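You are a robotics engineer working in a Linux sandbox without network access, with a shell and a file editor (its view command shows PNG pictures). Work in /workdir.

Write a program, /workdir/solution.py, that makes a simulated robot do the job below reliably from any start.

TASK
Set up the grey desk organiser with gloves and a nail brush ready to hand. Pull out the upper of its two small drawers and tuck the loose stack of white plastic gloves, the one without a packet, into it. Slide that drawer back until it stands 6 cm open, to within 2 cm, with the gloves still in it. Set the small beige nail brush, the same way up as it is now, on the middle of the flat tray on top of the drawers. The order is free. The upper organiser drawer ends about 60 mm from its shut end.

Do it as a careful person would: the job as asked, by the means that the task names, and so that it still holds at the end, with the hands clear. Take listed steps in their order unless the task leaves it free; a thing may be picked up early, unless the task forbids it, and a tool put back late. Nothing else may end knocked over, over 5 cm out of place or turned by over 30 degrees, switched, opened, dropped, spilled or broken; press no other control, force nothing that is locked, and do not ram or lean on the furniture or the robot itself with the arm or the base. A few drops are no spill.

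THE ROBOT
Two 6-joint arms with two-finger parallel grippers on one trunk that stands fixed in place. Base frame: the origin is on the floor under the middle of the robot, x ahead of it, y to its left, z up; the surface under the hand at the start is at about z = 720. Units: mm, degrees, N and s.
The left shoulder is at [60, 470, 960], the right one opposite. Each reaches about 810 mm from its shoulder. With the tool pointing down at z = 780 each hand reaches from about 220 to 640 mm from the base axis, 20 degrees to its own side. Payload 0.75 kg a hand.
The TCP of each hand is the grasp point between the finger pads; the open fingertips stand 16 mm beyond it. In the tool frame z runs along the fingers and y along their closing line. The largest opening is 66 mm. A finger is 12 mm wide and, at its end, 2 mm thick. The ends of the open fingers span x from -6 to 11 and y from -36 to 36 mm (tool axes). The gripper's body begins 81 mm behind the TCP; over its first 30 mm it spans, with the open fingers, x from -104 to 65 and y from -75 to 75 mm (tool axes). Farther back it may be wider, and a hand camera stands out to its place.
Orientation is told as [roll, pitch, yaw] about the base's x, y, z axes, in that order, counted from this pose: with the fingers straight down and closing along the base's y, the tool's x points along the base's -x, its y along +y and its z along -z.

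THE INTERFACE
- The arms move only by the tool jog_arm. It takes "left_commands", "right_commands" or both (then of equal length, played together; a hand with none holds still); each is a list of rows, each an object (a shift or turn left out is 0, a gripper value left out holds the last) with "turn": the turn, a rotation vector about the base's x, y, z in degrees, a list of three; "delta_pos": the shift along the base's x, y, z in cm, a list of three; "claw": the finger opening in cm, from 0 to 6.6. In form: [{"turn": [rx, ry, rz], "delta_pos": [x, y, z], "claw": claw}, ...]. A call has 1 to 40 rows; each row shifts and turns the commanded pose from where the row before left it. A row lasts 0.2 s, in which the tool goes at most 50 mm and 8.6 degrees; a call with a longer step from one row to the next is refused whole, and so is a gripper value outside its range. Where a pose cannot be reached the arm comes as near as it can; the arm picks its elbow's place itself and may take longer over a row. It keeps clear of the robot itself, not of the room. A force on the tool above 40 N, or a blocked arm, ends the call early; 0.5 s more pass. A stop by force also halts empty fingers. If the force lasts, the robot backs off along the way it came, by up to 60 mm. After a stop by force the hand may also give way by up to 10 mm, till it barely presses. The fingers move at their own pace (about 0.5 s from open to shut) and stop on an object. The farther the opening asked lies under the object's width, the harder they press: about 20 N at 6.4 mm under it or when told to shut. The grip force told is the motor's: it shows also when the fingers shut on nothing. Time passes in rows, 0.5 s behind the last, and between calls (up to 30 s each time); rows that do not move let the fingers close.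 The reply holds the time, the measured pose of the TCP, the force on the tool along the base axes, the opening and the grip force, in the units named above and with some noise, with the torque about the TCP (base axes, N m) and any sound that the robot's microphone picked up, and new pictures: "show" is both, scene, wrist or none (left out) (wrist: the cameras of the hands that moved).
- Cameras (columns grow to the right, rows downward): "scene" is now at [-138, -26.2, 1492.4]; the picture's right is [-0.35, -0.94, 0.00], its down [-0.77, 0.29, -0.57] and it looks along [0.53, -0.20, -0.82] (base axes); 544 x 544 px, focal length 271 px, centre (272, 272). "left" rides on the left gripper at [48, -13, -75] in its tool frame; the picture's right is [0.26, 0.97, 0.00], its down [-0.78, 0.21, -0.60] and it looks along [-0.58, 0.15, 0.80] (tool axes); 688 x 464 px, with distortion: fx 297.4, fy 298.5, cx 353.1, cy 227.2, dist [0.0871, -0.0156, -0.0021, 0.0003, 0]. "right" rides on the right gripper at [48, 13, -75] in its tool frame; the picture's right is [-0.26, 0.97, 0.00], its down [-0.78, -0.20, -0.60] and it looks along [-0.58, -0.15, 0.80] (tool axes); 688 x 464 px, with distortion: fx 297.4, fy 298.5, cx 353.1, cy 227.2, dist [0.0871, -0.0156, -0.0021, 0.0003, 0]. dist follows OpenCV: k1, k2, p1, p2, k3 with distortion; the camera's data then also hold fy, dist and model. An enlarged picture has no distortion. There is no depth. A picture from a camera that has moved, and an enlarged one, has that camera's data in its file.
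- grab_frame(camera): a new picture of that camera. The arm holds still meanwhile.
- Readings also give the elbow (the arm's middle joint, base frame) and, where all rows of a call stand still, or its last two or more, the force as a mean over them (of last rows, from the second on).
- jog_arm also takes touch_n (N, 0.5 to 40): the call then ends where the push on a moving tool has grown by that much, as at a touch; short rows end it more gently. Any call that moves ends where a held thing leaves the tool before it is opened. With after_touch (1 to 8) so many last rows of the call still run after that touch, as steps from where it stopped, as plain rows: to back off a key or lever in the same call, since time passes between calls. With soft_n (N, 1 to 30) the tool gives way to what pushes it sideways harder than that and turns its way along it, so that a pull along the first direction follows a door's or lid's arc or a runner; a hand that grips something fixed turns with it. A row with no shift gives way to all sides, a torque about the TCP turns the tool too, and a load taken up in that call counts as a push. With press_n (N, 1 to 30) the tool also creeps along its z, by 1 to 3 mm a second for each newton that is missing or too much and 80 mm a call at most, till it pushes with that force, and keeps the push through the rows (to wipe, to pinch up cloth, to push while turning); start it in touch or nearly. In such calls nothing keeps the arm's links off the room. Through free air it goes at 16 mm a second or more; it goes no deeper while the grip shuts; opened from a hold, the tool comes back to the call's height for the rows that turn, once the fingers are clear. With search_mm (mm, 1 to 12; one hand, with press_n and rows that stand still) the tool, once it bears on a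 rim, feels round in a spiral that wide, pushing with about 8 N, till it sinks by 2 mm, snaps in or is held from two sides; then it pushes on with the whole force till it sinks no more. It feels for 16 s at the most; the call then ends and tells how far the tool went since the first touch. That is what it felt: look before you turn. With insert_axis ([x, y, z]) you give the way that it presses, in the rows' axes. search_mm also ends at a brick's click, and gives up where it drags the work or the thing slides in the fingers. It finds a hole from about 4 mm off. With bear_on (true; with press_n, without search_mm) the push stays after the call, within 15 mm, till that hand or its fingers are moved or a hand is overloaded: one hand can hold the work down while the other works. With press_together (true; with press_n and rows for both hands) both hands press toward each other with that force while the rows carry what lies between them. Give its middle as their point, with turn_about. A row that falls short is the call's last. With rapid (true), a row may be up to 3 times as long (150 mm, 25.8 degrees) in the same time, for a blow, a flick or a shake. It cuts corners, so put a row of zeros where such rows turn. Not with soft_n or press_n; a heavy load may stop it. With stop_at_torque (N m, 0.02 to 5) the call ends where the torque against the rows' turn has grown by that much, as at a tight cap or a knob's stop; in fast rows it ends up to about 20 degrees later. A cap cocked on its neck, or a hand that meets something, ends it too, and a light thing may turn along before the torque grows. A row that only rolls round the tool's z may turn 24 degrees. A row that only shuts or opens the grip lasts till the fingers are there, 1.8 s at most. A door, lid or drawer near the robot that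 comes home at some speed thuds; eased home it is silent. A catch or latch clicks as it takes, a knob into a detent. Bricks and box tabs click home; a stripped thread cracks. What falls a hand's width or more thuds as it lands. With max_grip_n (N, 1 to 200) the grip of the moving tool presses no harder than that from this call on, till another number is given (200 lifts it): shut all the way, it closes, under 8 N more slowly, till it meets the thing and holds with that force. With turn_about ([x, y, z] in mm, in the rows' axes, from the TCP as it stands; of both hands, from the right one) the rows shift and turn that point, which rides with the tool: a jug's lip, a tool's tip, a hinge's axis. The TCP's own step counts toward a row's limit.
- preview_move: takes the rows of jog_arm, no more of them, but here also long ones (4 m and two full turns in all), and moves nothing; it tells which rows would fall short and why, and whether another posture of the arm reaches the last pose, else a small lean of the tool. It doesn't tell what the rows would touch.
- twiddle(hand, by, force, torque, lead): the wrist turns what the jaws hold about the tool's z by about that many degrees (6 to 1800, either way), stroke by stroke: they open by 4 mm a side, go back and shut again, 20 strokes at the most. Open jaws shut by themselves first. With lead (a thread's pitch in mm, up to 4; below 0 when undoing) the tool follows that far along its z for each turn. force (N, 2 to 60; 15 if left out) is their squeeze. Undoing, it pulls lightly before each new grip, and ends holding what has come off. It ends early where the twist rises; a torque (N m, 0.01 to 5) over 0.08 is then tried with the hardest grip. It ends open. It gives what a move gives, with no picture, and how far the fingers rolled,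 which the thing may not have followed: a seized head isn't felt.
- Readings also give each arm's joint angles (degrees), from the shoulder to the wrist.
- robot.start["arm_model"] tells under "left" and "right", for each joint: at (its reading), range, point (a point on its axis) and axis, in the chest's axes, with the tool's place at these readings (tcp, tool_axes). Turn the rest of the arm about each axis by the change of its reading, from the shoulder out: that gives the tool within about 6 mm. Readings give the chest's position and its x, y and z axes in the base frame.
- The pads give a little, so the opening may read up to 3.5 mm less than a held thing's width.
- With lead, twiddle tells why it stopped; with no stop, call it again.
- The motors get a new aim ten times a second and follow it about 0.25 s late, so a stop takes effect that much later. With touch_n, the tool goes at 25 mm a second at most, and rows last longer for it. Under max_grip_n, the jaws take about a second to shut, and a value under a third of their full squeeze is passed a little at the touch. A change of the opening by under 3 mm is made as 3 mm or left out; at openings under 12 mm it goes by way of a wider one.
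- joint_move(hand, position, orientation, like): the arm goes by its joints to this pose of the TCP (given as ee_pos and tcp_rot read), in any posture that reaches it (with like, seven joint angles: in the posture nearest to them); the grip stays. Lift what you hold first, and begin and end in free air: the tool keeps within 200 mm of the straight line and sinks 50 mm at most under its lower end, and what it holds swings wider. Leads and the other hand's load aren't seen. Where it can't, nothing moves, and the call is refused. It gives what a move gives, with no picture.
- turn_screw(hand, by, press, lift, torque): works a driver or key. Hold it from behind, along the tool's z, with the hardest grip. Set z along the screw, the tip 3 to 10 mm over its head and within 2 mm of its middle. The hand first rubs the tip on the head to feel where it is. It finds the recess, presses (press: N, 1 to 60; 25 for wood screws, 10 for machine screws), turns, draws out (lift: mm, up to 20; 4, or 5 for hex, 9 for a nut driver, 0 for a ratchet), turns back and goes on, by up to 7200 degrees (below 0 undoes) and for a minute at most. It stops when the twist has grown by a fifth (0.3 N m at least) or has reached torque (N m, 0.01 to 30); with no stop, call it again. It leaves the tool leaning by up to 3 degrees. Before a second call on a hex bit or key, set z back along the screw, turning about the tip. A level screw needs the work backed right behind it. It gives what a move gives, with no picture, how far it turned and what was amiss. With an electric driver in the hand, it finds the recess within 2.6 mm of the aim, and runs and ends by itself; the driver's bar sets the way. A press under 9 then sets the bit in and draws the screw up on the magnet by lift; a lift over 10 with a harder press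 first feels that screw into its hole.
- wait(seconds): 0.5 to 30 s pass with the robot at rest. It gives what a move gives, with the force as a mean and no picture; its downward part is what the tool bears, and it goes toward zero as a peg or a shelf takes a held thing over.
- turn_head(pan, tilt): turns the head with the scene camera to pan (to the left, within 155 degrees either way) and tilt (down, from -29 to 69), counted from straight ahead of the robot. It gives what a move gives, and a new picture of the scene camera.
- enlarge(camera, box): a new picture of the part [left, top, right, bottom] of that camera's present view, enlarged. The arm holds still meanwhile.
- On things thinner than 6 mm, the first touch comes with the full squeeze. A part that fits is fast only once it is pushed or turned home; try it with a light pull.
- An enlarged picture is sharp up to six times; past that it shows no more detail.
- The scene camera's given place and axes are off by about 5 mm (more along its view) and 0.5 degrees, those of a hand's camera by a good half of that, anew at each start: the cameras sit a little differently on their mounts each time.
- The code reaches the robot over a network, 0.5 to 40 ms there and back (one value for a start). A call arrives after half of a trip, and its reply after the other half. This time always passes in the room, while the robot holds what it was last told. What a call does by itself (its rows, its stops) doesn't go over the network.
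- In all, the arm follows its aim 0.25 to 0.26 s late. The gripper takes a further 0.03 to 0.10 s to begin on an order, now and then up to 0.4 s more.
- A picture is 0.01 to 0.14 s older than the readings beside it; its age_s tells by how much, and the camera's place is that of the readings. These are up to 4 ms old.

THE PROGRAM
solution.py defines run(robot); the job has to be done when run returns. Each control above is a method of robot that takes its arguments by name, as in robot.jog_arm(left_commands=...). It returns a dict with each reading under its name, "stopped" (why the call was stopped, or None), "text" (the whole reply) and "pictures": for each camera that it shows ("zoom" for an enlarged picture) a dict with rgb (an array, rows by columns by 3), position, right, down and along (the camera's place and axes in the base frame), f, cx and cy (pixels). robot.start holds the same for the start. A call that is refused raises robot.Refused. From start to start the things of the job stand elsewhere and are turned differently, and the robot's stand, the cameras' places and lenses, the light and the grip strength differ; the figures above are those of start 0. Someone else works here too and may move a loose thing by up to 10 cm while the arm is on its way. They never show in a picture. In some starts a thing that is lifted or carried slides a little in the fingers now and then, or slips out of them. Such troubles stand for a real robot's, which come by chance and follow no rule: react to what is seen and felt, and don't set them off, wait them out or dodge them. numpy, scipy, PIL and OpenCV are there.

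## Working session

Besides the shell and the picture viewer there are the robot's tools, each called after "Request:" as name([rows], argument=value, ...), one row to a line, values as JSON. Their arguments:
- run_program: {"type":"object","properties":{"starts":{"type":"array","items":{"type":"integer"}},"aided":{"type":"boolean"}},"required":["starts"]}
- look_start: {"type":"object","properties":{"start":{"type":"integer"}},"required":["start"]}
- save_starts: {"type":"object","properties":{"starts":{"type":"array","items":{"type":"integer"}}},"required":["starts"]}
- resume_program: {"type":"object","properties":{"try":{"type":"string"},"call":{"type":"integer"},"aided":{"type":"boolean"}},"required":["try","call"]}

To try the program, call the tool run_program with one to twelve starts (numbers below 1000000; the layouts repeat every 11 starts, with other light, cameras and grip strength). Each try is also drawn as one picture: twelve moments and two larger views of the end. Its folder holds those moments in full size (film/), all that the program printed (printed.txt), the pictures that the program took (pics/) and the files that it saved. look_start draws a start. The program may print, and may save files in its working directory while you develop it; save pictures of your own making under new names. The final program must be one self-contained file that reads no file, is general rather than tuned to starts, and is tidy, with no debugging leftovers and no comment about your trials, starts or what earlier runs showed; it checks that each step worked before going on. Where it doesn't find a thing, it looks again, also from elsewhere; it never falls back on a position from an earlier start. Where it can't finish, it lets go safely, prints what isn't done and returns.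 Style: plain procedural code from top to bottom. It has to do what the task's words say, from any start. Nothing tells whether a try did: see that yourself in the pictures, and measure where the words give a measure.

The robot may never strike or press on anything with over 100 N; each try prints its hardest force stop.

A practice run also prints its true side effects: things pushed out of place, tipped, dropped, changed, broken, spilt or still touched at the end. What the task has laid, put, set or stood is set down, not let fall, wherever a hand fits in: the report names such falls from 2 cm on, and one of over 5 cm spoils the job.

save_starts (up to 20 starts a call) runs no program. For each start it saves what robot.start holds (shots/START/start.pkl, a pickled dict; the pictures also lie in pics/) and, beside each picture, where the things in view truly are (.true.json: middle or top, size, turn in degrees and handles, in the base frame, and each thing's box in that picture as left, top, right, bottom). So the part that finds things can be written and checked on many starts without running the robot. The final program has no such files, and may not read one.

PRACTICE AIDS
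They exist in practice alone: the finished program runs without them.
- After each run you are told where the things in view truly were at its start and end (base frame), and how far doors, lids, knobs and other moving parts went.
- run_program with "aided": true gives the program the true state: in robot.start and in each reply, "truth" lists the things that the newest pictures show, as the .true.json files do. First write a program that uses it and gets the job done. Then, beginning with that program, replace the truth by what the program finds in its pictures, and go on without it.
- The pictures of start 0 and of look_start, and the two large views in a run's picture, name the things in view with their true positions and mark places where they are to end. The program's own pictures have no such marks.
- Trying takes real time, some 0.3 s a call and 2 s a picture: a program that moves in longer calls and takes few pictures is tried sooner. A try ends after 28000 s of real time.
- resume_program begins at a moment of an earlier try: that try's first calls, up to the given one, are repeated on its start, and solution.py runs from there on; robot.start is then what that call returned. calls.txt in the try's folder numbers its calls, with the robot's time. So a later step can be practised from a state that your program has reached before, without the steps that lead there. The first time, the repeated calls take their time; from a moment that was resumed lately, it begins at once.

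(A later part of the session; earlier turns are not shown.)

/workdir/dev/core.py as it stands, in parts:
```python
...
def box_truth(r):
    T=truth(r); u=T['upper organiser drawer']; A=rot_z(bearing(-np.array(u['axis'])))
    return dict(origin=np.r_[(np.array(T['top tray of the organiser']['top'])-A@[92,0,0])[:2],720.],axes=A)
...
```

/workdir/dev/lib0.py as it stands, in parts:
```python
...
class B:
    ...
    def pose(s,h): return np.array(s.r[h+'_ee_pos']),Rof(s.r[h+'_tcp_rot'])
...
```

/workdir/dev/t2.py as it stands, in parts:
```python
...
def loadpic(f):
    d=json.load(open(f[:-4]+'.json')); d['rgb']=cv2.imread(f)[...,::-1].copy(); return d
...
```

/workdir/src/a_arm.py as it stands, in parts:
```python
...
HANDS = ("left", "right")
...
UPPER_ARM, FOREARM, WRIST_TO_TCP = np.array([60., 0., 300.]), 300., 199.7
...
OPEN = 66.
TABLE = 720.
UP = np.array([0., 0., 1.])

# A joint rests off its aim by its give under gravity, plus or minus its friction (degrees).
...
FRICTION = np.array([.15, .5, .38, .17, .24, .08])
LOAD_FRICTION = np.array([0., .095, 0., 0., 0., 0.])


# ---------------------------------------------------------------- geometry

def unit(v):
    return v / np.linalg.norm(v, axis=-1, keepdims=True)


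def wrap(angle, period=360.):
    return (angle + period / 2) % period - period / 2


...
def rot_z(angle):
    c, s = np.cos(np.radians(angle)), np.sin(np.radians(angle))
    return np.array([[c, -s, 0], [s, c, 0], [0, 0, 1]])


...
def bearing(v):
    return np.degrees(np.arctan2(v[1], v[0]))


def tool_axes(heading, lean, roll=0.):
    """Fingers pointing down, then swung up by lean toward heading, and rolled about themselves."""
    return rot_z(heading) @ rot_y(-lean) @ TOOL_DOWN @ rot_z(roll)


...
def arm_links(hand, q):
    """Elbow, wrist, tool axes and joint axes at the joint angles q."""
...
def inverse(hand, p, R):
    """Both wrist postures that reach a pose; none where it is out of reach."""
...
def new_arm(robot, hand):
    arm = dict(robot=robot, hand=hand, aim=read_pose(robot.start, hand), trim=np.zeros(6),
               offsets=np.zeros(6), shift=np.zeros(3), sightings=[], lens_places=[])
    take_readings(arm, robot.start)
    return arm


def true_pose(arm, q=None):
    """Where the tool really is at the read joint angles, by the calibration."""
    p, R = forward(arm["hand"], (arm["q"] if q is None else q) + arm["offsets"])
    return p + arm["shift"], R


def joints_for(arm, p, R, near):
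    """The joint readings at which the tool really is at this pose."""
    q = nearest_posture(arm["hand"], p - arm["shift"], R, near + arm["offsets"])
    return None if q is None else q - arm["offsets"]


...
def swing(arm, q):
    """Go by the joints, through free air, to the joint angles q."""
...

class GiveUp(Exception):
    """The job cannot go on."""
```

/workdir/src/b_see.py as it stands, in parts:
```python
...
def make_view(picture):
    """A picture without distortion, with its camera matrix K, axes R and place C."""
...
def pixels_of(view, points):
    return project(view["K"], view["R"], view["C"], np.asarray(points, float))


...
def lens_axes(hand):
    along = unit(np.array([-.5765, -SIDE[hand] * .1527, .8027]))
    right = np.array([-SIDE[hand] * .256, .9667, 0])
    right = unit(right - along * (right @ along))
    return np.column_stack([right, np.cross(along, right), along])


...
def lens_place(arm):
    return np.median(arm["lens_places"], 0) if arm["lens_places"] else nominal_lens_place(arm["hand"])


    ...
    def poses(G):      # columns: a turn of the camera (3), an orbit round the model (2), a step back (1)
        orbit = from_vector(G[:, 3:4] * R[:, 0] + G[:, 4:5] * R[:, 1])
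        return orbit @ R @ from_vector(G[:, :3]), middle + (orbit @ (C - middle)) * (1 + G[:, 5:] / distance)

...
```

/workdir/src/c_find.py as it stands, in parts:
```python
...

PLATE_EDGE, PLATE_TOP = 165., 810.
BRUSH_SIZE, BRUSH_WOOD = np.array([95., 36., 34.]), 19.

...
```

View /workdir/start0/pics/000_scene.png

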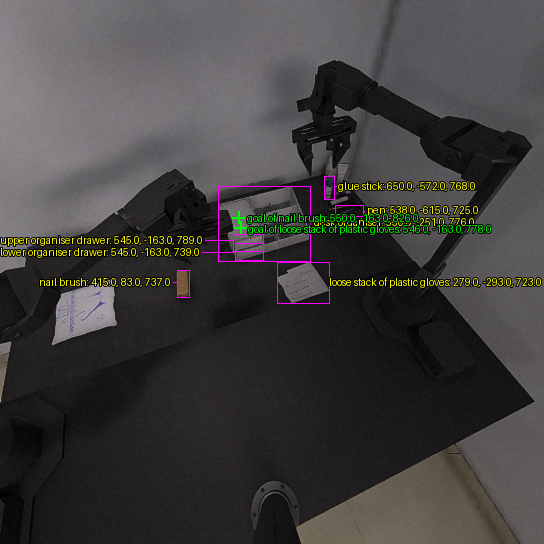

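```bash
cd /workdir; ls runs; cat dev/t1.py; cat dev/t2.py; cat dev/mont.py; cat dev/last.sh; python3 -c "
import pickle
D=pickle.load(open('runs/018_start22/D.pkl','rb'))
for k,v in D['truth'].items(): print(k,v)
"
```

```text
002_start1
003_start6
004_start0
005_start0
006_start0
007_start6
008_start0
008_start11
009_start0
010_start10
010_start14
010_start3
010_start9
011_start0
011_start14
011_start3
011_start9
012_start0
013_start0
014_start0
015_start0
016_start0
017_start0
018_start22
018_start23
018_start24
018_start25
018_start26
018_start27
018_start28
018_start29
018_start30
018_start31
018_start32
import sys; sys.path.insert(0,'/workdir/dev')
from core import *
for s in range(22,33):
    D=pickle.load(open(f'runs/018_start{s}/D.pkl','rb')); T=D['truth']; v=make_view(D['scene']); t=time.time()
    bt=box_truth({'truth':T.values()}); G=organiser_guesses(v,0); t1=time.time()-t
    err=lambda b:np.r_[(b['origin']-bt['origin'])[:2],wrap(bearing(b['axes'][:,0])-bearing(bt['axes'][:,0]))]
    print(s,'guess %.1fs'%t1,*[err(b).round(0) for b in G[:3]],end=' ')
    box=G[0]
    if 'desk organiser' in D:
        z=make_view(D['desk organiser']); t=time.time(); box,sc=settle_organiser(z,G[0],0); print('->',err(box),round(sc,2),'others',[round(settle_organiser(z,g,0)[1],2) for g in G[1:3]],'op',drawer_opening(z,*camera_in(box,z)),'%.1fs'%(time.time()-t),end='')
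    print()
    B=T['nail brush']
    for n,vv in(('over',v),('zoom',make_view(D['nail brush']))):
        vv['hidden']=plate_mask(vv); b=see_brush(vv,720)
        print('    brush',n,b and ((b['place']-B['centre'])[:2],round(wrap(b['yaw']-B['yaw'],180),1),round(b['overlap'],2)),end='')
    print()
    views=[('over',v)]+[(n[:6],make_view(D[n])) for n in('loose stack of plastic gloves','packet of large gloves') if n in D]+[('wrist',w) for w in D['wrist']]
    for n,vv in views:
        P=white_patches(vv,plate_mask(vv)|organiser_mask(vv,box,0,15 if n!='wrist' else 35))
        print('    ',n,*['(%d,%d) A%.1f %dx%d f%.2f cut%.2f pr%.2f L%.1f |'%(*p['middle'],p['area']/1000,*p['size'],p['filled'],p['cut'],p['printed'],p['light']) for p in P])
import sys; sys.path.insert(0,'/workdir/dev')
from core import *
import json
def loadpic(f):
    d=json.load(open(f[:-4]+'.json')); d['rgb']=cv2.imread(f)[...,::-1].copy(); return d
if __name__=='__main__':
  for s in range(22,33):
    D=pickle.load(open(f'runs/018_start{s}/D.pkl','rb')); T=D['truth']; v=make_view(D['scene'])
    if 'desk organiser' in D:
        z=make_view(D['desk organiser']); box,sc=settle_organiser(z,box_truth({'truth':T.values()}),0); print(s,drawer_opening(z,*camera_in(box,z)),end='; ')
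    if s in(22,23,29):
        ys=np.arange(-800,-400,4.); print(v['C'])
        for x in(300,400): g=look_up(v['grey'],pixels_of(v,np.c_[0*ys+x,ys,0*ys+720])); print('wall at',x,ys[np.argmin(np.diff(g))])
  for f in(sorted(glob.glob('runs/014_start0/pics/*zoom.png'))[0],sorted(glob.glob('runs/015_start0/pics/*zoom.png'))[-1]):
    z=make_view(loadpic(f)); box,sc=settle_organiser(z,new_box(458,-163,0),0); op=drawer_opening(z,*camera_in(box,z)); print(box['origin'],sc,op); box,sc=settle_organiser(z,box,op); print(box['origin'],sc,drawer_opening(z,*camera_in(box,z)))
import sys,cv2,numpy as np
# usage: mont.py out cols gamma scale files...
out=sys.argv[1];cols=int(sys.argv[2]);g=float(sys.argv[3]);sc=float(sys.argv[4]);fs=sys.argv[5:]
ims=[]
for f in fs:
    im=cv2.imread(f); im=(255*(im/255.)**g).astype(np.uint8)
    im=cv2.resize(im,None,fx=sc,fy=sc,interpolation=cv2.INTER_AREA if sc<1 else cv2.INTER_CUBIC)
    p=f.split('/'); cv2.putText(im,(p[-3]+' ' if len(p)>2 else '')+p[-1][:-4],(3,14),0,0.45,(0,255,255),1); ims.append(im)
H=max(i.shape[0] for i in ims);W=max(i.shape[1] for i in ims)
rows=(len(ims)+cols-1)//cols
M=np.zeros((rows*H,cols*W,3),np.uint8)
for k,i in enumerate(ims): M[k//cols*H:k//cols*H+i.shape[0],k%cols*W:k%cols*W+i.shape[1]]=i
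cv2.imwrite(out,M)
#!/bin/bash
ls -d /workdir/runs/* | tail -1
upper organiser drawer {'name': 'upper organiser drawer', 'centre': [545.0, -163.0, 789.0], 'handles': [[454.0, -163.0, 820.0]], 'moves': 'slides', 'axis': [-1.0, 0.0, 0.0], 'now': 0.0, 'shut_open': [0.0, 145.0]}
loose stack of plastic gloves {'name': 'loose stack of plastic gloves', 'centre': [279.0, -293.0, 723.0], 'corners': [[359.0, -349.0, 723.0], [339.0, -218.0, 722.0], [222.0, -226.0, 722.0], [220.0, -359.0, 723.0]], 'top_z': 726.0, 'own_corners': [[222.0, -226.0, 722.0], [220.0, -359.0, 723.0], [359.0, -349.0, 723.0], [339.0, -218.0, 722.0]], 'lies_open': 1.0}
nail brush {'name': 'nail brush', 'centre': [415.0, 83.0, 737.0], 'size': [95.0, 36.0, 34.0], 'yaw': 172.0, 'tilt': 0, 'foot_top_z': [720.0, 754.0]}
top tray of the organiser {'name': 'top tray of the organiser', 'top': [550.0, -163.0, 826.0], 'size': [104.0, 178.0], 'yaw': -90.0}
desk organiser {'name': 'desk organiser', 'centre': [550.0, -251.0, 776.0], 'size': [286.0, 184.0, 113.0], 'yaw': -90.0, 'tilt': 0, 'foot_top_z': [720.0, 833.0]}
lower organiser drawer {'name': 'lower organiser drawer', 'centre': [545.0, -163.0, 739.0], 'handles': [[454.0, -163.0, 769.0]], 'moves': 'slides', 'axis': [-1.0, 0.0, 0.0], 'now': 0.0, 'shut_open': [0.0, 145.0]}
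```

```bash
cd /workdir; python3 - <<'E'
import pickle,cv2,numpy as np
ims=[]
for s in range(22,33):
    D=pickle.load(open(f'runs/018_start{s}/D.pkl','rb'))
    im=(255*(D['scene']['rgb'][100:330,40:520,::-1]/255.)**.6).astype(np.uint8).copy()
    cv2.putText(im,str(s%11),(3,20),0,.7,(0,255,255),2); ims.append(im)
ims.append(ims[0]*0)
cv2.imwrite('/tmp/m.png',np.vstack([np.hstack(ims[i:i+3]) for i in range(0,12,3)]))
E
python3 - <<'E'
import json,glob
for s in range(11):
    T={}
    for f in glob.glob(f'/workdir/shots/{s}/pics/*.true.json'):
        d=json.load(open(f))
        d=d if isinstance(d,list) else d.get('things',d)
        for t in d: T[t['name']]=t
    print(s,{k[:12]:(tuple(int(x) for x in t.get('centre',t.get('top'))),t.get('yaw')) for k,t in T.items() if 'drawer' not in k and 'tray' not in k})
E
```

```text
0 {'loose stack ': ((279, -293, 723), None), 'nail brush': ((415, 83, 737), 172.0), 'desk organis': ((550, -251, 776), -90.0), 'glue stick': ((650, -572, 768), -70.0), 'pen': ((538, -615, 725), -84.0)}
1 {'loose stack ': ((329, -143, 723), None), 'nail brush': ((365, 195, 737), -160.0), 'packet of la': ((511, 542, 723), None), 'desk organis': ((647, 50, 776), -90.0)}
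2 {'loose stack ': ((329, -293, 723), None), 'nail brush': ((327, -42, 737), 59.0), 'desk organis': ((600, -210, 776), -90.0)}
3 {'loose stack ': ((279, -393, 723), None), 'nail brush': ((245, 206, 737), -19.0), 'packet of la': ((461, 292, 723), None), 'desk organis': ((550, -103, 776), -90.0)}
4 {'loose stack ': ((279, -393, 723), None), 'nail brush': ((474, -49, 737), 95.0), 'desk organis': ((550, -299, 776), -90.0), 'packet of la': ((461, 292, 723), None)}
5 {'loose stack ': ((329, -393, 723), None), 'nail brush': ((456, 75, 737), -81.0), 'desk organis': ((600, -277, 776), -90.0)}
6 {'loose stack ': ((132, -475, 723), None), 'nail brush': ((426, -303, 737), 138.0), 'desk organis': ((520, -590, 776), -135.0)}
7 {'loose stack ': ((329, -143, 723), None), 'nail brush': ((581, 253, 737), 22.0), 'desk organis': ((656, 50, 776), -90.0)}
8 {'loose stack ': ((279, -343, 723), None), 'nail brush': ((275, -73, 737), -4.0), 'desk organis': ((550, -227, 776), -90.0), 'packet of la': ((461, 342, 723), None)}
9 {'loose stack ': ((279, -293, 723), None), 'nail brush': ((269, 247, 737), 175.0), 'desk organis': ((550, -44, 776), -90.0), 'packet of la': ((461, 392, 723), None)}
10 {'loose stack ': ((279, -343, 723), None), 'nail brush': ((240, 20, 737), 154.0), 'packet of la': ((461, 342, 723), None), 'desk organis': ((550, -105, 776), -90.0)}
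```

View /tmp/m.png

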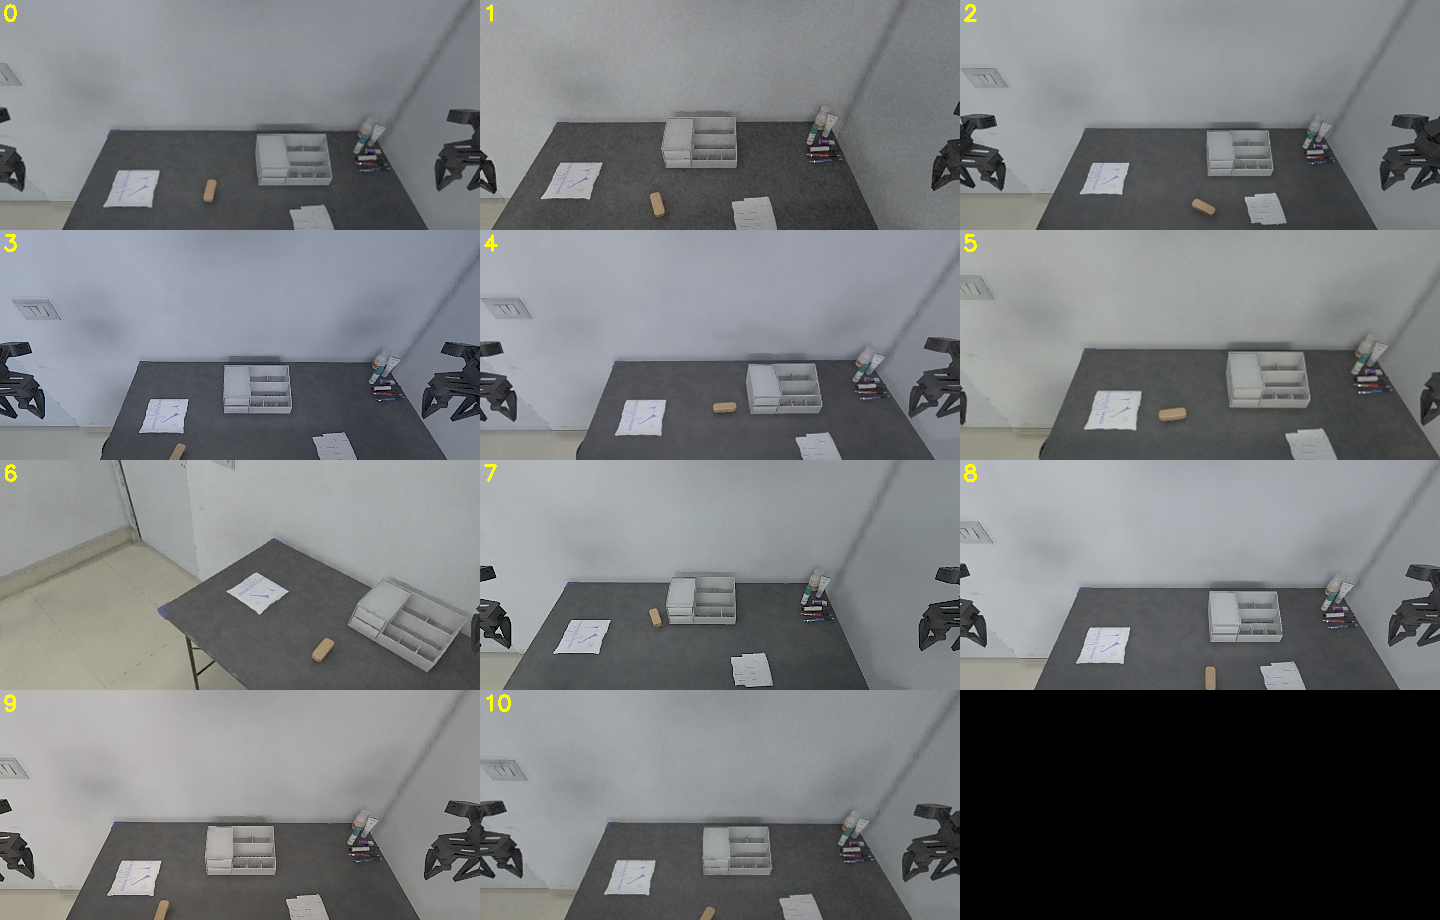

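```bash
cd /workdir; cat runs/017_start0/out.txt | head -40; ls runs/01[2-7]_start0/ | head -80; sed -n 1,12p runs/018_start22/calls.txt | cut -c1-250
```

```text
260 -250 every row is in reach
240 -250 right hand would fall short: row 3 (row 3: the arm would meet the robot's body; short by 4.0 mm and 0.0 degrees; no clear posture reaches the last pose from here; it does with the tool turned by [-11.0, 11.0, 0.0] degrees about the base axes)
220 -250 right hand would fall short: row 3 (row 3: the arm would meet the robot's body; short by 24.0 mm and 0.0 degrees; no clear posture reaches the last pose from here; it does with the tool turned by [0.0, 15.0, 0.0] degrees about the base axes)
200 -250 right hand would fall short: row 3 (row 3: the arm would meet the robot's body; short by 43.0 mm and 0.0 degrees; no clear posture reaches the last pose from here; it does with the tool turned by [0.0, 30.0, 0.0] degrees about the base axes)
180 -250 right hand would fall short: row 2, 3 (row 2: the arm would meet the robot's body; short by 16.0 mm and 0.0 degrees; no clear posture reaches the last pose from here)
150 -250 right hand would fall short: row 2, 3 (row 2: the arm would meet the robot's body; short by 28.0 mm and 0.0 degrees; no clear posture reaches the last pose from here)
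260 -100 every row is in reach
240 -100 right hand would fall short: row 3 (row 3: the arm would meet the robot's body; short by 4.0 mm and 0.0 degrees; no clear posture reaches the last pose from here; it does with the tool turned by [-11.0, 11.0, 0.0] degrees about the base axes)
220 -100 right hand would fall short: row 3 (row 3: the arm would meet the robot's body; short by 24.0 mm and 0.0 degrees; no clear posture reaches the last pose from here; it does with the tool turned by [0.0, 15.0, 0.0] degrees about the base axes)
200 -100 right hand would fall short: row 3 (row 3: the arm would meet the robot's body; short by 44.0 mm and 0.0 degrees; no clear posture reaches the last pose from here; it does with the tool turned by [0.0, 30.0, 0.0] degrees about the base axes)
180 -100 right hand would fall short: row 2, 3 (row 2: the arm would meet the robot's body; short by 17.0 mm and 0.0 degrees; no clear posture reaches the last pose from here)
150 -100 right hand would fall short: row 2, 3 (row 2: the arm would meet the robot's body; short by 29.0 mm and 0.0 degrees; no clear posture reaches the last pose from here)
330 820 every row is in reach
330 800 right hand would fall short: row 3 (row 3: the arm would meet the robot's body; short by 53.0 mm and 0.0 degrees; no clear posture reaches the last pose from here; it does with the tool turned by [-6.0, 14.0, 0.0] degrees about the base axes)
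300 820 right hand would fall short: row 3 (row 3: the arm would meet the robot's body; short by 30.0 mm and 0.0 degrees; no clear posture reaches the last pose from here; it does with the tool turned by [-6.0, 14.0, 0.0] degrees about the base axes)
330 780 right hand would fall short: row 3 (row 3: the arm would meet the robot's body; short by 54.0 mm and 0.0 degrees; no clear posture reaches the last pose from here; it does with the tool turned by [-6.0, 14.0, 0.0] degrees about the base axes)
300 800 right hand would fall short: row 2, 3 (row 2: the arm would meet the robot's body; short by 19.0 mm and 0.0 degrees; no clear posture reaches the last pose from here; it does with the tool turned by [-6.0, 14.0, 0.0] degrees about the base axes)
270 820 right hand would fall short: row 3 (row 3: the arm would meet the robot's body; short by 58.0 mm and 0.0 degrees; no clear posture reaches the last pose from here)
   truth {'upper organise': ([545.0, -163.0, 789.0], 0.0), 'loose stack of': ([279.0, -293.0, 723.0], None), 'nail brush': ([415.0, 83.0, 737.0], 172.0), 'desk organiser': ([550.0, -251.0, 776.0], -90.0)}
   gloves {'centre': [279.0, -293.0, 723.0], 'top_z': 726.0, 'own_corners': [[222.0, -226.0, 722.0], [219.0, -359.0, 723.0], [359.0, -349.0, 723.0], [339.0, -218.0, 722.0]], 'lies_open': 1.0}
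   truth {'upper organise': ([545.0, -163.0, 789.0], 0.0), 'loose stack of': ([279.0, -293.0, 723.0], None), 'nail brush': ([415.0, 83.0, 737.0], 172.0), 'desk organiser': ([550.0, -251.0, 776.0], -90.0)}
   gloves {'centre': [279.0, -293.0, 723.0], 'top_z': 726.0, 'own_corners': [[222.0, -226.0, 722.0], [219.0, -359.0, 723.0], [359.0, -349.0, 723.0], [339.0, -218.0, 722.0]], 'lies_open': 1.0}
   truth {'upper organise': ([545.0, -163.0, 789.0], 0.0), 'loose stack of': ([279.0, -293.0, 723.0], None), 'nail brush': ([415.0, 83.0, 737.0], 172.0), 'desk organiser': ([550.0, -251.0, 776.0], -90.0)}
   gloves {'centre': [279.0, -293.0, 723.0], 'top_z': 726.0, 'own_corners': [[222.0, -226.0, 722.0], [219.0, -359.0, 723.0], [359.0, -349.0, 723.0], [339.0, -218.0, 722.0]], 'lies_open': 1.0}
 l tip [407.5 100.6 775.4] z [ 51. -48. -72.] q [  48.   31.  118. -165.   13.  172.] F [  7.4  -9.8 -10.8] w 66.0 
runs/012_start0/:
calls.txt
film
film.png
out.txt
pics
printed.txt
solution.py
v0.png
v1.png
v2.png
v3.png
v4.png

runs/013_start0/:
a0.png
a1.png
a2.png
b0.png
b1.png
b2.png
b3.png
b4.png
c.png
calls.txt
film
film.png
out.txt
pics
printed.txt
solution.py

runs/014_start0/:
a0.png
a1.png
a2.png
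a3.png
a4.png
a5.png
a6.png
a7.png
a8.png
calls.txt
film
film.png
out.txt
pics
printed.txt
solution.py

runs/015_start0/:
a0.png
a1.png
a2.png
a3.png
a4.png
a5.png
a6.png
a7.png
a8.png
calls.txt
film
film.png
out.txt
pics
printed.txt
solution.py

runs/016_start0/:
a0.png
a1.png
a2.png
a3.png
calls.txt
film
film.png
out.txt
pics
printed.txt
solution.py
1 2.3 s joint_move
2 3.8 s joint_move
3 4.9 s turn_head
4 5.0 s enlarge
5 5.0 s enlarge
6 5.1 s enlarge
7 7.7 s joint_move
8 8.8 s wait
9 8.8 s grab_frame
10 10.3 s joint_move
11 11.4 s wait
12 11.4 s grab_frame
```

```bash
cd /workdir; cat runs/017_start0/solution.py; cat runs/016_start0/solution.py; cat runs/014_start0/solution.py; cat runs/013_start0/out.txt | head -30
```

```text
import sys; sys.path.insert(0,'/workdir/dev')
from core import *
def can(a,p,R):
    q=a['q']; p0,R0=a['aim']; mid=np.array([p[0]+60,p[1],980.])
    rows=[{'delta_pos':((mid-p0)/10).tolist(),'turn':to_vector(R@R0.T).tolist()},{'delta_pos':[0,0,(p[2]-980)/10]},{'delta_pos':[-6,0,0]}]
    return a['robot'].preview_move(**{a['hand']+'_commands':rows})['text']
def run(robot):
  with open('out.txt','w') as f, contextlib.redirect_stdout(f):
    arms={h:new_arm(robot,h) for h in HANDS}
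    for h,a in arms.items(): swing(a,post(a,[190,-SIDE[h]*490,1080],tool_axes(0,0)))
    cam=make_view(robot.turn_head(pan=0,tilt=45)['pictures']['scene'])
    a=arms['right']
    for k,(head,lean,roll) in enumerate([(90,80,0),(90,80,90),(90,80,-90),(90,0,0),(0,0,0)]):
        R=tool_axes(head,lean,roll); p=np.array([330,0,1100.]) if lean else np.array([330,-150,1000.])
        Q=[q for q in inverse('right',p,R) if abs(q[3])<170 and abs(q[5])<170 and -100<q[4]<120]
        swing(a,Q[0]); p,R=true_pose(a); r=zoom_at(robot,cam,p-R[:,2]*110,75); v=make_view(r['pictures']['zoom'])
        im=(255*(v['rgb'][...,::-1]/255.)**.5).astype(np.uint8).copy()
        for z in(-81,-111):
            P=pixels_of(v,p+np.array([(-104,-75,z),(65,-75,z),(65,75,z),(-104,75,z)])@R.T); cv2.polylines(im,[P.astype(np.int32)],True,(0,255,0))
        for z in (14,-200): cv2.circle(im,tuple(int(c) for c in pixels_of(v,p+R[:,2]*z)),3,(0,0,255),-1)
        cv2.imwrite(f'a{k}.png',im)
    swing(a,post(a,[330,-250,1000],tool_axes(0,0)))
    for y in(-250,-100):
        for x in(260,240,220,200,180,150): print(x,y,can(a,np.array([x,y,740.]),tool_axes(0,0))[:250])
    R=tool_axes(25,80,90); swing(a,post(a,[380,-163,1000],R,-1))
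    for x,z in((330,820),(330,800),(300,820),(330,780),(300,800),(270,820)): print(x,z,can(a,np.array([x,-163,z]),R)[:250])
    B=np.array([415,83,737.]); a=arms['left']; swing(arms['right'],post(arms['right'],[190,-490,1080],tool_axes(0,0)))
    R=tool_axes(-8,40,0); swing(a,post(a,B+[-60,0,200],R)); grip(a,66)
    reach(a,B+[-30,0,110],R); wshot(a,'b0.png'); reach(a,B+[-20,0,50],R); wshot(a,'b1.png')
    reach(a,B+[-20,0,120],R); R=tool_axes(-90,50,0); reach(a,B+[0,50,120],R); reach(a,B+[0,50,50],R); wshot(a,'b2.png'); st(a)
import sys; sys.path.insert(0,'/workdir/dev')
from core import *
def can(a,p,R):
    q=a['q']; p0,R0=a['aim']; mid=np.array([p[0]+60,p[1],980.])
    rows=[{'delta_pos':((mid-p0)/10).tolist(),'turn':to_vector(R@R0.T).tolist()},{'delta_pos':[0,0,(p[2]-980)/10]},{'delta_pos':[-6,0,0]}]
    return a['robot'].preview_move(**{a['hand']+'_commands':rows})['text']
def run(robot):
  with open('out.txt','w') as f, contextlib.redirect_stdout(f):
    arms={h:new_arm(robot,h) for h in HANDS}
    for h,a in arms.items(): swing(a,post(a,[190,-SIDE[h]*490,1080],tool_axes(0,0)))
    cam=make_view(robot.turn_head(pan=0,tilt=45)['pictures']['scene'])
    a=arms['right']
    for k,(head,lean,roll) in enumerate([(90,80,0),(90,80,90),(90,80,-90),(90,80,160),(0,0,0)]):
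        R=tool_axes(head,lean,roll); p=np.array([330,0,1100.])
        Q=[q for q in inverse('right',p,R) if abs(q[3])<170 and abs(q[5])<170 and -100<q[4]<120]
        swing(a,Q[0]); p,R=true_pose(a); r=zoom_at(robot,cam,p-R[:,2]*110,75); v=make_view(r['pictures']['zoom'])
        im=(255*(v['rgb'][...,::-1]/255.)**.5).astype(np.uint8).copy()
        for z in(-81,-111):
            P=pixels_of(v,p+np.array([(-104,-75,z),(65,-75,z),(65,75,z),(-104,75,z)])@R.T); cv2.polylines(im,[P.astype(np.int32)],True,(0,255,0))
        for z in (14,-200): cv2.circle(im,tuple(int(c) for c in pixels_of(v,p+R[:,2]*z)),3,(0,0,255),-1)
        cv2.imwrite(f'a{k}.png',im)
    swing(a,post(a,[330,-250,1000],tool_axes(0,0)))
    for y in(-250,-100):
        for x in(260,240,220,200,180,150): print(x,y,can(a,np.array([x,y,740.]),tool_axes(0,0))[:250])
    R=tool_axes(25,80,90); swing(a,post(a,[380,-163,1000],R,-1))
    for x,z in((330,820),(330,800),(300,820),(330,780),(300,800),(270,820)): print(x,z,can(a,np.array([x,-163,z]),R)[:250])
    B=np.array([415,83,737.]); a=arms['left']; swing(arms['right'],post(arms['right'],[190,-490,1080],tool_axes(0,0)))
    R=tool_axes(-8,40,0); swing(a,post(a,B+[-60,0,200],R)); grip(a,66)
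    reach(a,B+[-30,0,110],R); wshot(a,'b0.png'); reach(a,B+[-20,0,50],R); wshot(a,'b1.png')
    reach(a,B+[-20,0,120],R); R=tool_axes(-90,50,0); reach(a,B+[0,50,120],R); reach(a,B+[0,50,50],R); wshot(a,'b2.png'); st(a)
import sys; sys.path.insert(0,'/workdir/dev')
from core import *
def run(robot):
  with open('out.txt','w') as f, contextlib.redirect_stdout(f):
    arms,box=load_state(robot,'/workdir/dev/s2.pkl'); a=arms['right']; U=box['axes'][:,0]
    cam=make_view(robot.grab_frame(camera='scene')['pictures']['scene'])
    R=tool_axes(25,80,90); tip=at(box,0,0,LIP_HEIGHT)
    p=tip-R@FINGERTIP-U*3.0
    r=glide(a,p-U*125,R,step=5); st(a,'125',r)
    grip(a,18); r=glide(a,p-U*125-R[:,2]*20,R,step=8); st(a,'back',r)
    r=glide(a,p-U*125-R[:,2]*20+[0,0,170],R); st(a,'up',r); grip(a,66)
    G=np.array([279,-293,723.]); R=tool_axes(0,0)
    swing(a,post(a,G+[0,0,230],R)); reach(a,G+[0,0,130],R); st(a,'over'); wshot(a,'a0.png')
    shot(robot,cam,tip,80,'a1.png')
    reach(a,G-R@FINGERTIP+[0,0,8],R); st(a,'near'); wshot(a,'a2.png')
    save_state(arms,box,'/workdir/dev/s3.pkl')
    r=send(a,[{}]*10,press_n=5); st(a,'press',r); print(r['text']); wshot(a,'a3.png')
    r=send(a,[{'claw':0}]+[{}]*5,press_n=5); st(a,'pinch',r); print(r['text']); wshot(a,'a4.png')
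    a['aim']=forward('right',a['q']+sag_and_friction(a,a['q'])[0])
    r=glide(a,G+[0,0,60],R,step=10); st(a,'lift',r); wshot(a,'a5.png'); shot(robot,cam,G+[0,0,50],50,'a6.png')
    r=glide(a,G+[0,0,200],R,step=15); st(a,'lift',r); wshot(a,'a7.png'); shot(robot,cam,G+[0,0,150],60,'a8.png')
    save_state(arms,box,'/workdir/dev/s4.pkl')
0.5959012014237169
at lip r tip [ 455.4 -163.   820.8] z [ 89.  42. -17.] q [ 47.  40. 130.  25. -74.  86.] F [ -1.3   0.4 -13.6] w 18.2 
   truth {'upper organise': ([548.0, -163.0, 789.0], 0.0), 'loose stack of': ([279.0, -293.0, 723.0], None), 'nail brush': ([415.0, 83.0, 737.0], 172.0), 'desk organiser': ([552.0, -251.0, 776.0], -91.0)}
shut r tip [ 455.9 -163.8  820.9] z [ 90.  41. -17.] q [ 47.  40. 130.  26. -74.  86.] F [ 0.9  0.7 -6.3] w 2.5 ('', '', 34.9)
   truth {'upper organise': ([548.0, -163.0, 790.0], 0.0), 'loose stack of': ([279.0, -293.0, 723.0], None), 'nail brush': ([415.0, 83.0, 737.0], 172.0), 'desk organiser': ([552.0, -251.0, 776.0], -91.0)}
   truth {'upper organise': ([548.0, -163.0, 790.0], 0.0), 'loose stack of': ([279.0, -293.0, 723.0], None), 'nail brush': ([415.0, 83.0, 737.0], 172.0), 'desk organiser': ([552.0, -251.0, 776.0], -91.0)}
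pull 10 r tip [ 446.1 -163.9  820.7] z [ 89.  41. -17.] q [ 48.  39. 132.  27. -75.  86.] F [ 7.1  5.8 -7.7] w 2.5 ('', '', 36.2)
20.0 [-0.14, 0.44, 0.08]
   truth {'upper organise': ([538.0, -163.0, 789.0], 9.6), 'loose stack of': ([279.0, -293.0, 723.0], None), 'nail brush': ([415.0, 83.0, 737.0], 172.0), 'desk organiser': ([552.0, -251.0, 776.0], -90.0)}
pull 25 r tip [ 430.7 -163.7  820.6] z [ 89.  41. -17.] q [ 51.  39. 134.  29. -77.  87.] F [ 7.1  5.5 -8.7] w 2.5 ('', '', 37.6)
19.8 [-0.14, 0.4, 0.2]
   truth {'upper organise': ([523.0, -163.0, 789.0], 25.0), 'loose stack of': ([279.0, -293.0, 723.0], None), 'nail brush': ([415.0, 83.0, 737.0], 172.0), 'desk organiser': ([552.0, -251.0, 776.0], -91.0)}
pull 50 r tip [ 405.8 -163.5  820.5] z [ 89.  41. -17.] q [ 55.  39. 137.  33. -79.  88.] F [ 6.7  5.4 -9.6] w 2.5 ('', '', 39.4)
20.4 [-0.1, 0.44, 0.12]
   truth {'upper organise': ([498.0, -163.0, 789.0], 49.8), 'loose stack of': ([279.0, -293.0, 723.0], None), 'nail brush': ([415.0, 83.0, 737.0], 172.0), 'desk organiser': ([552.0, -251.0, 776.0], -91.0)}
time: 39.4
left_ee_pos: [188.1, 489.7, 1079.0]
left_tcp_rot: [0.0, 0.2, 0.3]
left_wrist_force: [2.7, 0.1, 1.2]
left_torque: [0.03, -0.06, 0.02]
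left_gripper_width: 66.0
left_gripper_force: 0.0
left_joint angles: [-8.8, -43.6, 0.0, 122.0, 0.0, 101.8, -8.5]
left_elbow: [-101.9, 445.0, 1218.0]
right_ee_pos: [392.2, -184.6, 831.9]
right_tcp_rot: [82.7, 0.1, -68.1]
right_wrist_force: [6.7, 5.4, -9.6]
right_torque: [-0.1, 0.44, 0.12]
right_gripper_width: 2.5
right_gripper_force: 20.4
```

```bash
cd /workdir; python3 - <<'E'
import sys; sys.path.insert(0,'dev')
from core import *
from t2 import loadpic
D=pickle.load(open('runs/018_start28/D.pkl','rb')); bt=box_truth({'truth':D['truth'].values()})
ims=[]
for pic in (D['scene'],loadpic('shots/6/pics/'+[f.split('/')[-1] for f in glob.glob('shots/6/pics/*scene.png')][0])):
    v=make_view(pic); im=(255*(v['rgb'][...,::-1]/255.)**.55).astype(np.uint8).copy()
    for vv in (-400,-500,-600,-700,-800):
        P=pixels_of(v,[at(bt,u,vv,0) for u in (-300,230)]).astype(int); cv2.line(im,tuple(map(int,P[0])),tuple(map(int,P[1])),(0,255,0)); cv2.putText(im,str(vv),tuple(map(int,P[1])),0,.35,(0,255,255))
    ims.append(cv2.resize(im,None,fx=1.3,fy=1.3))
cv2.imwrite('/tmp/m.png',np.hstack(ims))
E
```

```text
(no output)
```

View /tmp/m.png

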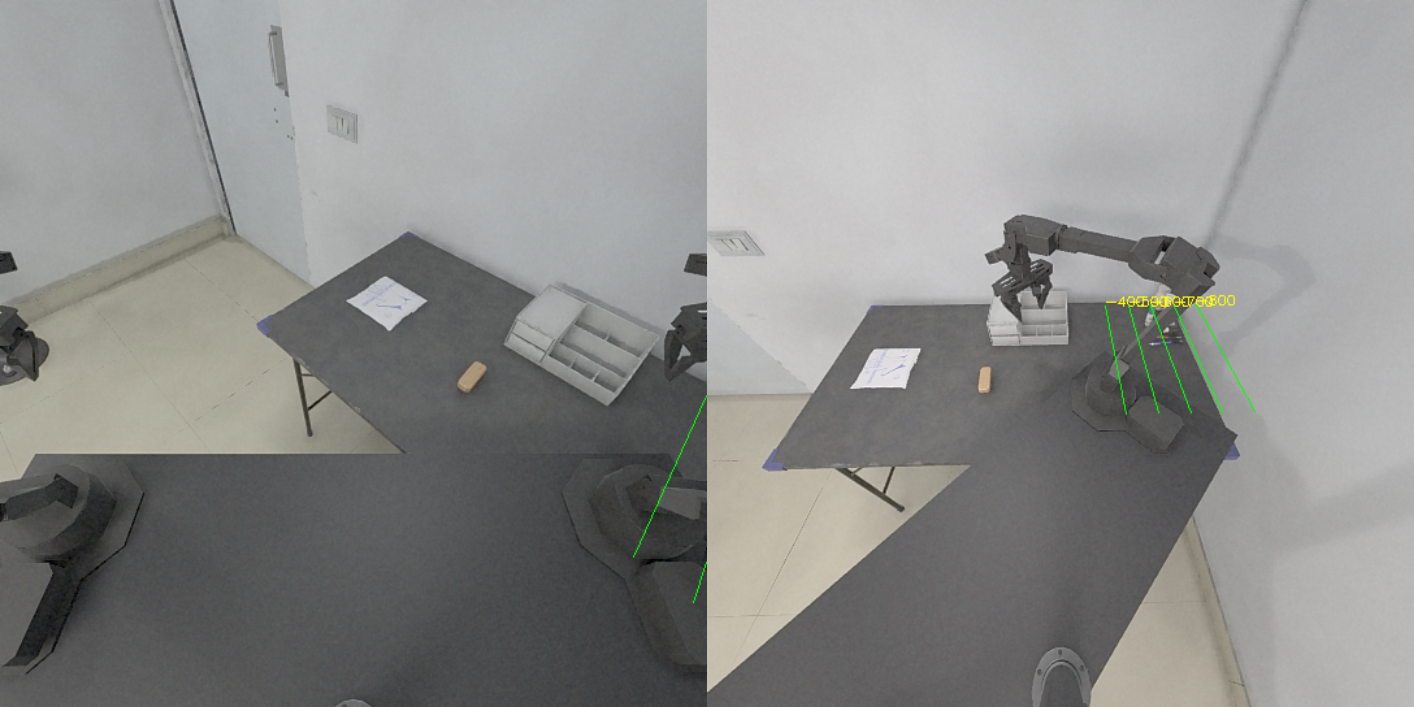

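```bash
cd /workdir; cat > src/d_plan.py <<'E'


# ---------------------------------------------------------------- planning the arms' ways

LOWEST = np.array([-171., -100., 42., -171., -101., -171.])
HIGHEST = np.array([171., 66., 170., 171., 122., 171.])
PARK = np.array([0., -50., 100., 0., 100., -90.])
PALM_BALLS = np.array([(0, 0, -200, 38), (0, 0, -165, 36), (0, 0, -125, 36), (46, 0, -80, 22), (-58, 0, -118, 26), (-82, 0, -118, 26)]
                      + [(x, y, -93, 16) for x in (-14, 14) for y in (-61, -30, 0, 30, 61)], float)
FINGER_BALLS = np.array([(4.6, 1, 10, 5), (3, 5, -10, 11), (4, 10, -35, 17), (6, 12, -60, 23)], float)


def obstacles(world):
    """The room as blocks: each one's origin, axes, lowest corner and highest corner."""
    base, side = (np.zeros(3), np.eye(3)), PLATE_HALF
    blocks = [(*base, (-2e3, -2e3, 0), (2e3, 2e3, TABLE))]
    if world["box"]:
        frame = world["box"]["origin"], world["box"]["axes"]
        side = max(side, *(abs(at(world["box"], u, v, 0)[1]) for u in (0, 184) for v in (-231, 55)))
        blocks += [(*frame, (0, -231, 0), (184, 55, 113)), (*frame, (-world["opening"] - LIP_DEPTH, -49, 50), (0, 49, 102)),
                   (*frame, (222, -2e3, 0), (2e3, 2e3, 2e3)), (*frame, (0, -2e3, 0), (222, -260, 200))]
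    if world["brush"]:
        blocks.append((world["brush"]["place"], rot_z(world["brush"]["yaw"]), BRUSH_SIZE * [-.5, -.5, 0], BRUSH_SIZE * [.5, .5, 1]))
    for back, beyond in ((-2e3, side), (-2e3 + PLATE_EDGE, PLATE_HALF)):
        front = 2e3 if beyond == side and back == -2e3 else PLATE_EDGE
        blocks += [(*base, (-2e3, beyond + 20, 0), (front, 2e3, 2e3)), (*base, (-2e3, -2e3, 0), (front, -beyond - 20, 2e3))]
    return [np.array(column, float) for column in zip(*blocks)]


def arm_balls(hand, q, width):
    """The arm as balls (x, y, z, radius): those of the fingers last."""
    elbow, wrist, R, _ = arm_links(hand, q)
    finger = FINGER_BALLS + [0, width / 2, 0, 0]
    tool = np.vstack([PALM_BALLS, finger, finger * [1, -1, 1, 1]])
    links = [(*(elbow + t * (wrist - elbow)), 42 - 10 * t) for t in (0, .3, .6, .8)]
    return np.vstack([links, np.c_[wrist + (tool[:, :3] + WRIST_TO_TCP * UP) @ R.T, tool[:, 3]]])


def gap(balls, origins, axes, low, high):
    beyond = np.abs((balls[None, :, :3] - origins[:, None]) @ axes - (low + high)[:, None] / 2) - (high - low)[:, None] / 2
    return (np.linalg.norm(np.maximum(beyond, 0), axis=2) + np.minimum(beyond.max(2), 0) - balls[:, 3]).min()


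def clearance(arm, q, room, width, touching=False, load=0.):
    """The arm's least distance from the room and the mounting plate. Fingers that are touching don't count."""
    balls = arm_balls(arm["hand"], q + arm["offsets"], width)
    plate = np.zeros((1, 3)), np.eye(3)[None], np.array([[-300., -600., PLATE_TOP - 25]]), np.array([[PLATE_EDGE, 600., PLATE_TOP]])
    from_plate = min(gap(balls, *plate), gap(arm_balls(arm["hand"], q, width), *plate)) - 8
    balls = (balls[:-8] if touching else balls) + [*arm["shift"], 0]
    if load:
        balls = np.vstack([balls, [*(true_pose(arm, q)[0] - (load - 50) * UP), 50]])
    return min(from_plate, gap(balls, *room))


def strain(q):
    """0 for an easy posture; it grows toward a straight elbow, a straight wrist and the joints' ends."""
    margins = np.minimum(q - LOWEST, HIGHEST - q)
    if margins.min() < 0 or abs(q[4]) < 12:
        return np.inf
    return (max(0, 70 - q[2]) / 14) ** 2 + (max(0, 30 - abs(q[4])) / 10) ** 2 + ((np.maximum(0, 12 - margins) / 10) ** 2).sum()


def plan(arm, room, poses, width):
    """The cost of working through poses (place, axes, touching) in one posture, and the joint angles at the first."""
    best = np.inf, None
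    for first in inverse(arm["hand"], poses[0][0] - arm["shift"], poses[0][1]):
        way = [first - arm["offsets"]]
        for p, R, _ in poses[1:]:
            way.append(joints_for(arm, p, R, way[-1]))
            if way[-1] is None or way[-1][4] * first[4] < 0 or np.abs(way[-1] - way[-2]).max() > 75:
                break
        else:
            cost = max(strain(q) for q in way)
            if cost < best[0]:
                least = min(clearance(arm, q, room, width, pose[2]) for q, pose in zip(way, poses))
                cost += (max(0, 30 - least) / 12) ** 2 if least > 7 else np.inf
                best = min(best, (cost, way[0]), key=lambda choice: choice[0])
    return best


def cheapest(choices, what):
    """The choice of least cost; each is a tuple that begins with its cost."""
    best = min(choices, key=lambda choice: choice[0], default=(np.inf,))
    if np.isinf(best[0]):
        raise Setback("no arm can " + what)
    return best


def between(a, b, step):
    count = int(max(1, np.ceil(np.abs(b - a).max() / step)))
    return [a + (b - a) * t / count for t in range(1, count + 1)]


def route(arm, world, goal):
    """The shortest of some ways by the joints to the joint angles goal that keeps well clear."""
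    room, start = obstacles(world), arm["q"]

    def raised(q, angle):
        return np.maximum(q - [0, angle, 0, 0, 0, 0], LOWEST)

    def room_along(way):
        points = [q for a, b in zip([start] + way, way) for q in between(a, b, 5)]
        return min(clearance(arm, q, room, arm["width"], load=arm["load"]) for q in points)

    wanted = min(35., *(clearance(arm, q, room, arm["width"], load=arm["load"]) - 2 for q in (start, goal)))
    ways = [[goal]]
    for angle in (10, 25):
        ways += [[raised(goal, angle), goal], [raised(start, angle), goal], [raised(start, angle), raised(goal, angle), goal]]
    for fold in (np.array([-5., 85.]), PARK[1:3]):
        over_start, over_goal = (np.r_[q[0], fold, q[3:]] for q in (start, goal))
        ways += [[over_goal, goal], [over_start, goal], [over_start, over_goal, goal], [raised(start, 10), over_goal, goal]]
    for way in ways:
        if room_along(way) >= wanted:
            return way
    way = max(ways, key=room_along)
    if room_along(way) < min(wanted, 10):
        raise Setback("the %s arm has no free way" % arm["hand"])
    return way


def travel(arm, world, goal):
    """Take the arm through free air to the joint angles goal."""
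    for corner in route(arm, world, goal):
        if np.abs(corner - arm["q"]).max() > 2:
            for q in between(arm["q"], corner, 70):
                if abs(q[4]) > 8 or q is goal:
                    swing(arm, q)


def looking_at(arm, target, R, distance):
    """The pose, with the tool axes R, from which the hand's camera sees the target just over the fingertips."""
    axes = lens_axes(arm["hand"])
    return target - R @ (lens_place(arm) + distance * unit(axes[:, 2] - .27 * axes[:, 1])), R, False


def view_postures(arm, world, target, facing, distances):
    """Easy postures, with their cost, from which the hand's camera looks down at the target, toward the bearing facing."""
    room, found = obstacles(world), []
    for lean in (0, 20, 40, 60):
        for heading in np.arange(0, 360, 30) if lean else [0]:
            for roll in np.arange(0, 360, 45):
                R = tool_axes(heading, lean, roll)
                gaze = unit(target - looking_at(arm, target, R, 1e4)[0])
                if -.94 < gaze[2] < -.45 and abs(wrap(bearing(gaze) - facing)) < 65:
                    for distance in distances:
                        cost, q = plan(arm, room, [looking_at(arm, target, R, distance)], OPEN)
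                        if cost < 2 and clearance(arm, q, room, OPEN) > 60 - 20 * (q[1] < 0):
                            found.append((cost + (distance - distances[0]) / 100, q))
                            break
    return found
E
python3 - <<'E'
import re
p='/workdir/src/d_plan.py'; s=open(p).read()
s=s.replace('''    for back, beyond in ((-2e3, side), (-2e3 + PLATE_EDGE, PLATE_HALF)):
        front = 2e3 if beyond == side and back == -2e3 else PLATE_EDGE
''','''    for front, beyond in ((2e3, side), (PLATE_EDGE, PLATE_HALF)):      # unseen walls may stand beside the robot
''')
s=s.replace('''        if np.abs(corner - arm["q"]).max() > 2:
            for q in between(arm["q"], corner, 70):
                if abs(q[4]) > 8 or q is goal:
                    swing(arm, q)
''','''        for q in between(arm["q"], corner, 70):
            if abs(q[4]) > 8 and np.abs(q - arm["q"]).max() > 2:
                swing(arm, q)
''')
s=s.replace("60 - 20 * (q[1] < 0)","40")
open(p,'w').write(s)
p='/workdir/src/c_find.py'; s=open(p).read()
s=s.replace("PLATE_EDGE, PLATE_TOP = 165., 810.\n","")
open(p,'w').write(s)
p='/workdir/src/a_arm.py'; s=open(p).read()
s=s.replace("TABLE = 720.\n","TABLE = 720.\nPLATE_EDGE, PLATE_HALF, PLATE_TOP = 165., 540., 810.      # the plate that the arms are mounted on\n")
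s=s.replace('''

class GiveUp(Exception):
    """The job cannot go on."""
''','')
s=s.replace('''LOAD_FRICTION = np.array([0., .095, 0., 0., 0., 0.])
''','''LOAD_FRICTION = np.array([0., .095, 0., 0., 0., 0.])


class Setback(Exception):
    """A step did not work; it may be tried again after a new look."""
''')
s=s.replace("GiveUp","Setback").replace("sightings=[], lens_places=[])","sightings=[], lens_places=[], load=0.)")
open(p,'w').write(s)
E
tail -20 src/a_arm.py
cat > dev/lay.py <<'E'
import sys; sys.path.insert(0,'/workdir/dev')
from core import *
def layout(k):
    D=pickle.load(open(f'/workdir/runs/018_start{22+k}/D.pkl','rb')); T=D['truth']; box=box_truth({'truth':T.values()})
    B=T['nail brush']; G=T['loose stack of plastic gloves']
    world=dict(box=box,opening=0.,brush=dict(place=np.r_[B['centre'][:2],720.],yaw=B['yaw']))
    arms={h:dict(robot=None,hand=h,q=PARK.copy(),trim=np.zeros(6),offsets=np.zeros(6),shift=np.zeros(3),sightings=[],lens_places=[],load=0.,width=66.) for h in HANDS}
    return world,arms,G,D
E
cat > dev/t3.py <<'E'
from lay import *
for k in range(11):
    world,arms,G,D=layout(k); box=world['box']
    for h,a in arms.items():
        t=time.time(); V=view_postures(a,world,at(box,40,-40,70),bearing(box['axes'][:,0]),(280,360,440,520))
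        print(k,h,len(V),np.round(sorted(c for c,q in V)[:12],1),'%.1fs'%(time.time()-t), round(clearance(a,PARK,obstacles(world),66)))
E
cd dev; python3 t3.py
```

```text
        miss = np.linalg.norm(now + axes @ FINGERTIP - p - R @ FINGERTIP)
        if miss < within:
            break
    return miss


def swing(arm, q):
    """Go by the joints, through free air, to the joint angles q."""
    sag, friction = sag_and_friction(dict(arm, trim=np.zeros(6)), q)
    aim = q + sag + friction * np.clip(q - arm["q"], -1, 1)
    p, R = forward(arm["hand"], aim)
    angles = Rotation.from_matrix(R @ TOOL_DOWN).as_euler("xyz", degrees=True)
    reply = arm["robot"].joint_move(hand=arm["hand"], position=p.tolist(), orientation=angles.tolist(), like=np.insert(aim, 2, 0).tolist())
    take_readings(arm, reply)
    arm["aim"] = read_pose(reply, arm["hand"]) if reply["stopped"] else (p, R)
    arm["trim"] = np.zeros(6)


def grip(arm, opening, **options):
    return send(arm, [{"claw": opening / 10}, {}], **options)
0 left 13 [0.  0.  0.1 0.2 0.8 1.  1.5 1.5 1.7 1.9 2.4 3. ] 0.0s 22
0 right 66 [0. 0. 0. 0. 0. 0. 0. 0. 0. 0. 0. 0.] 0.1s 22
1 left 45 [0. 0. 0. 0. 0. 0. 0. 0. 0. 0. 0. 0.] 0.1s 22
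1 right 17 [0.  0.  0.  0.  0.  0.1 0.6 0.6 0.8 1.  1.1 1.5] 0.1s 22
2 left 16 [0.  0.  0.1 0.1 0.2 0.2 0.2 0.7 0.9 1.2 2.2 2.4] 0.0s 22
2 right 59 [0. 0. 0. 0. 0. 0. 0. 0. 0. 0. 0. 0.] 0.1s 22
3 left 32 [0. 0. 0. 0. 0. 0. 0. 0. 0. 0. 0. 0.] 0.1s 22
3 right 49 [0. 0. 0. 0. 0. 0. 0. 0. 0. 0. 0. 0.] 0.1s 22
4 left 10 [0.6 1.  1.2 1.3 1.5 2.1 2.7 3.2 3.9 3.9] 0.1s 22
4 right 71 [0. 0. 0. 0. 0. 0. 0. 0. 0. 0. 0. 0.] 0.1s 22
5 left 8 [0.5 0.8 1.  1.1 1.3 2.  2.2 3.4] 0.1s 22
5 right 65 [0. 0. 0. 0. 0. 0. 0. 0. 0. 0. 0. 0.] 0.1s 22Traceback (most recent call last):
  File "/workdir/dev/t3.py", line 3, in <module>
    world,arms,G,D=layout(k); box=world['box']
                   ~~~~~~^^^
  File "/workdir/dev/lay.py", line 5, in layout
    B=T['nail brush']; G=T['loose stack of plastic gloves']
                         ~^^^^^^^^^^^^^^^^^^^^^^^^^^^^^^^^^
KeyError: 'loose stack of plastic gloves'
```

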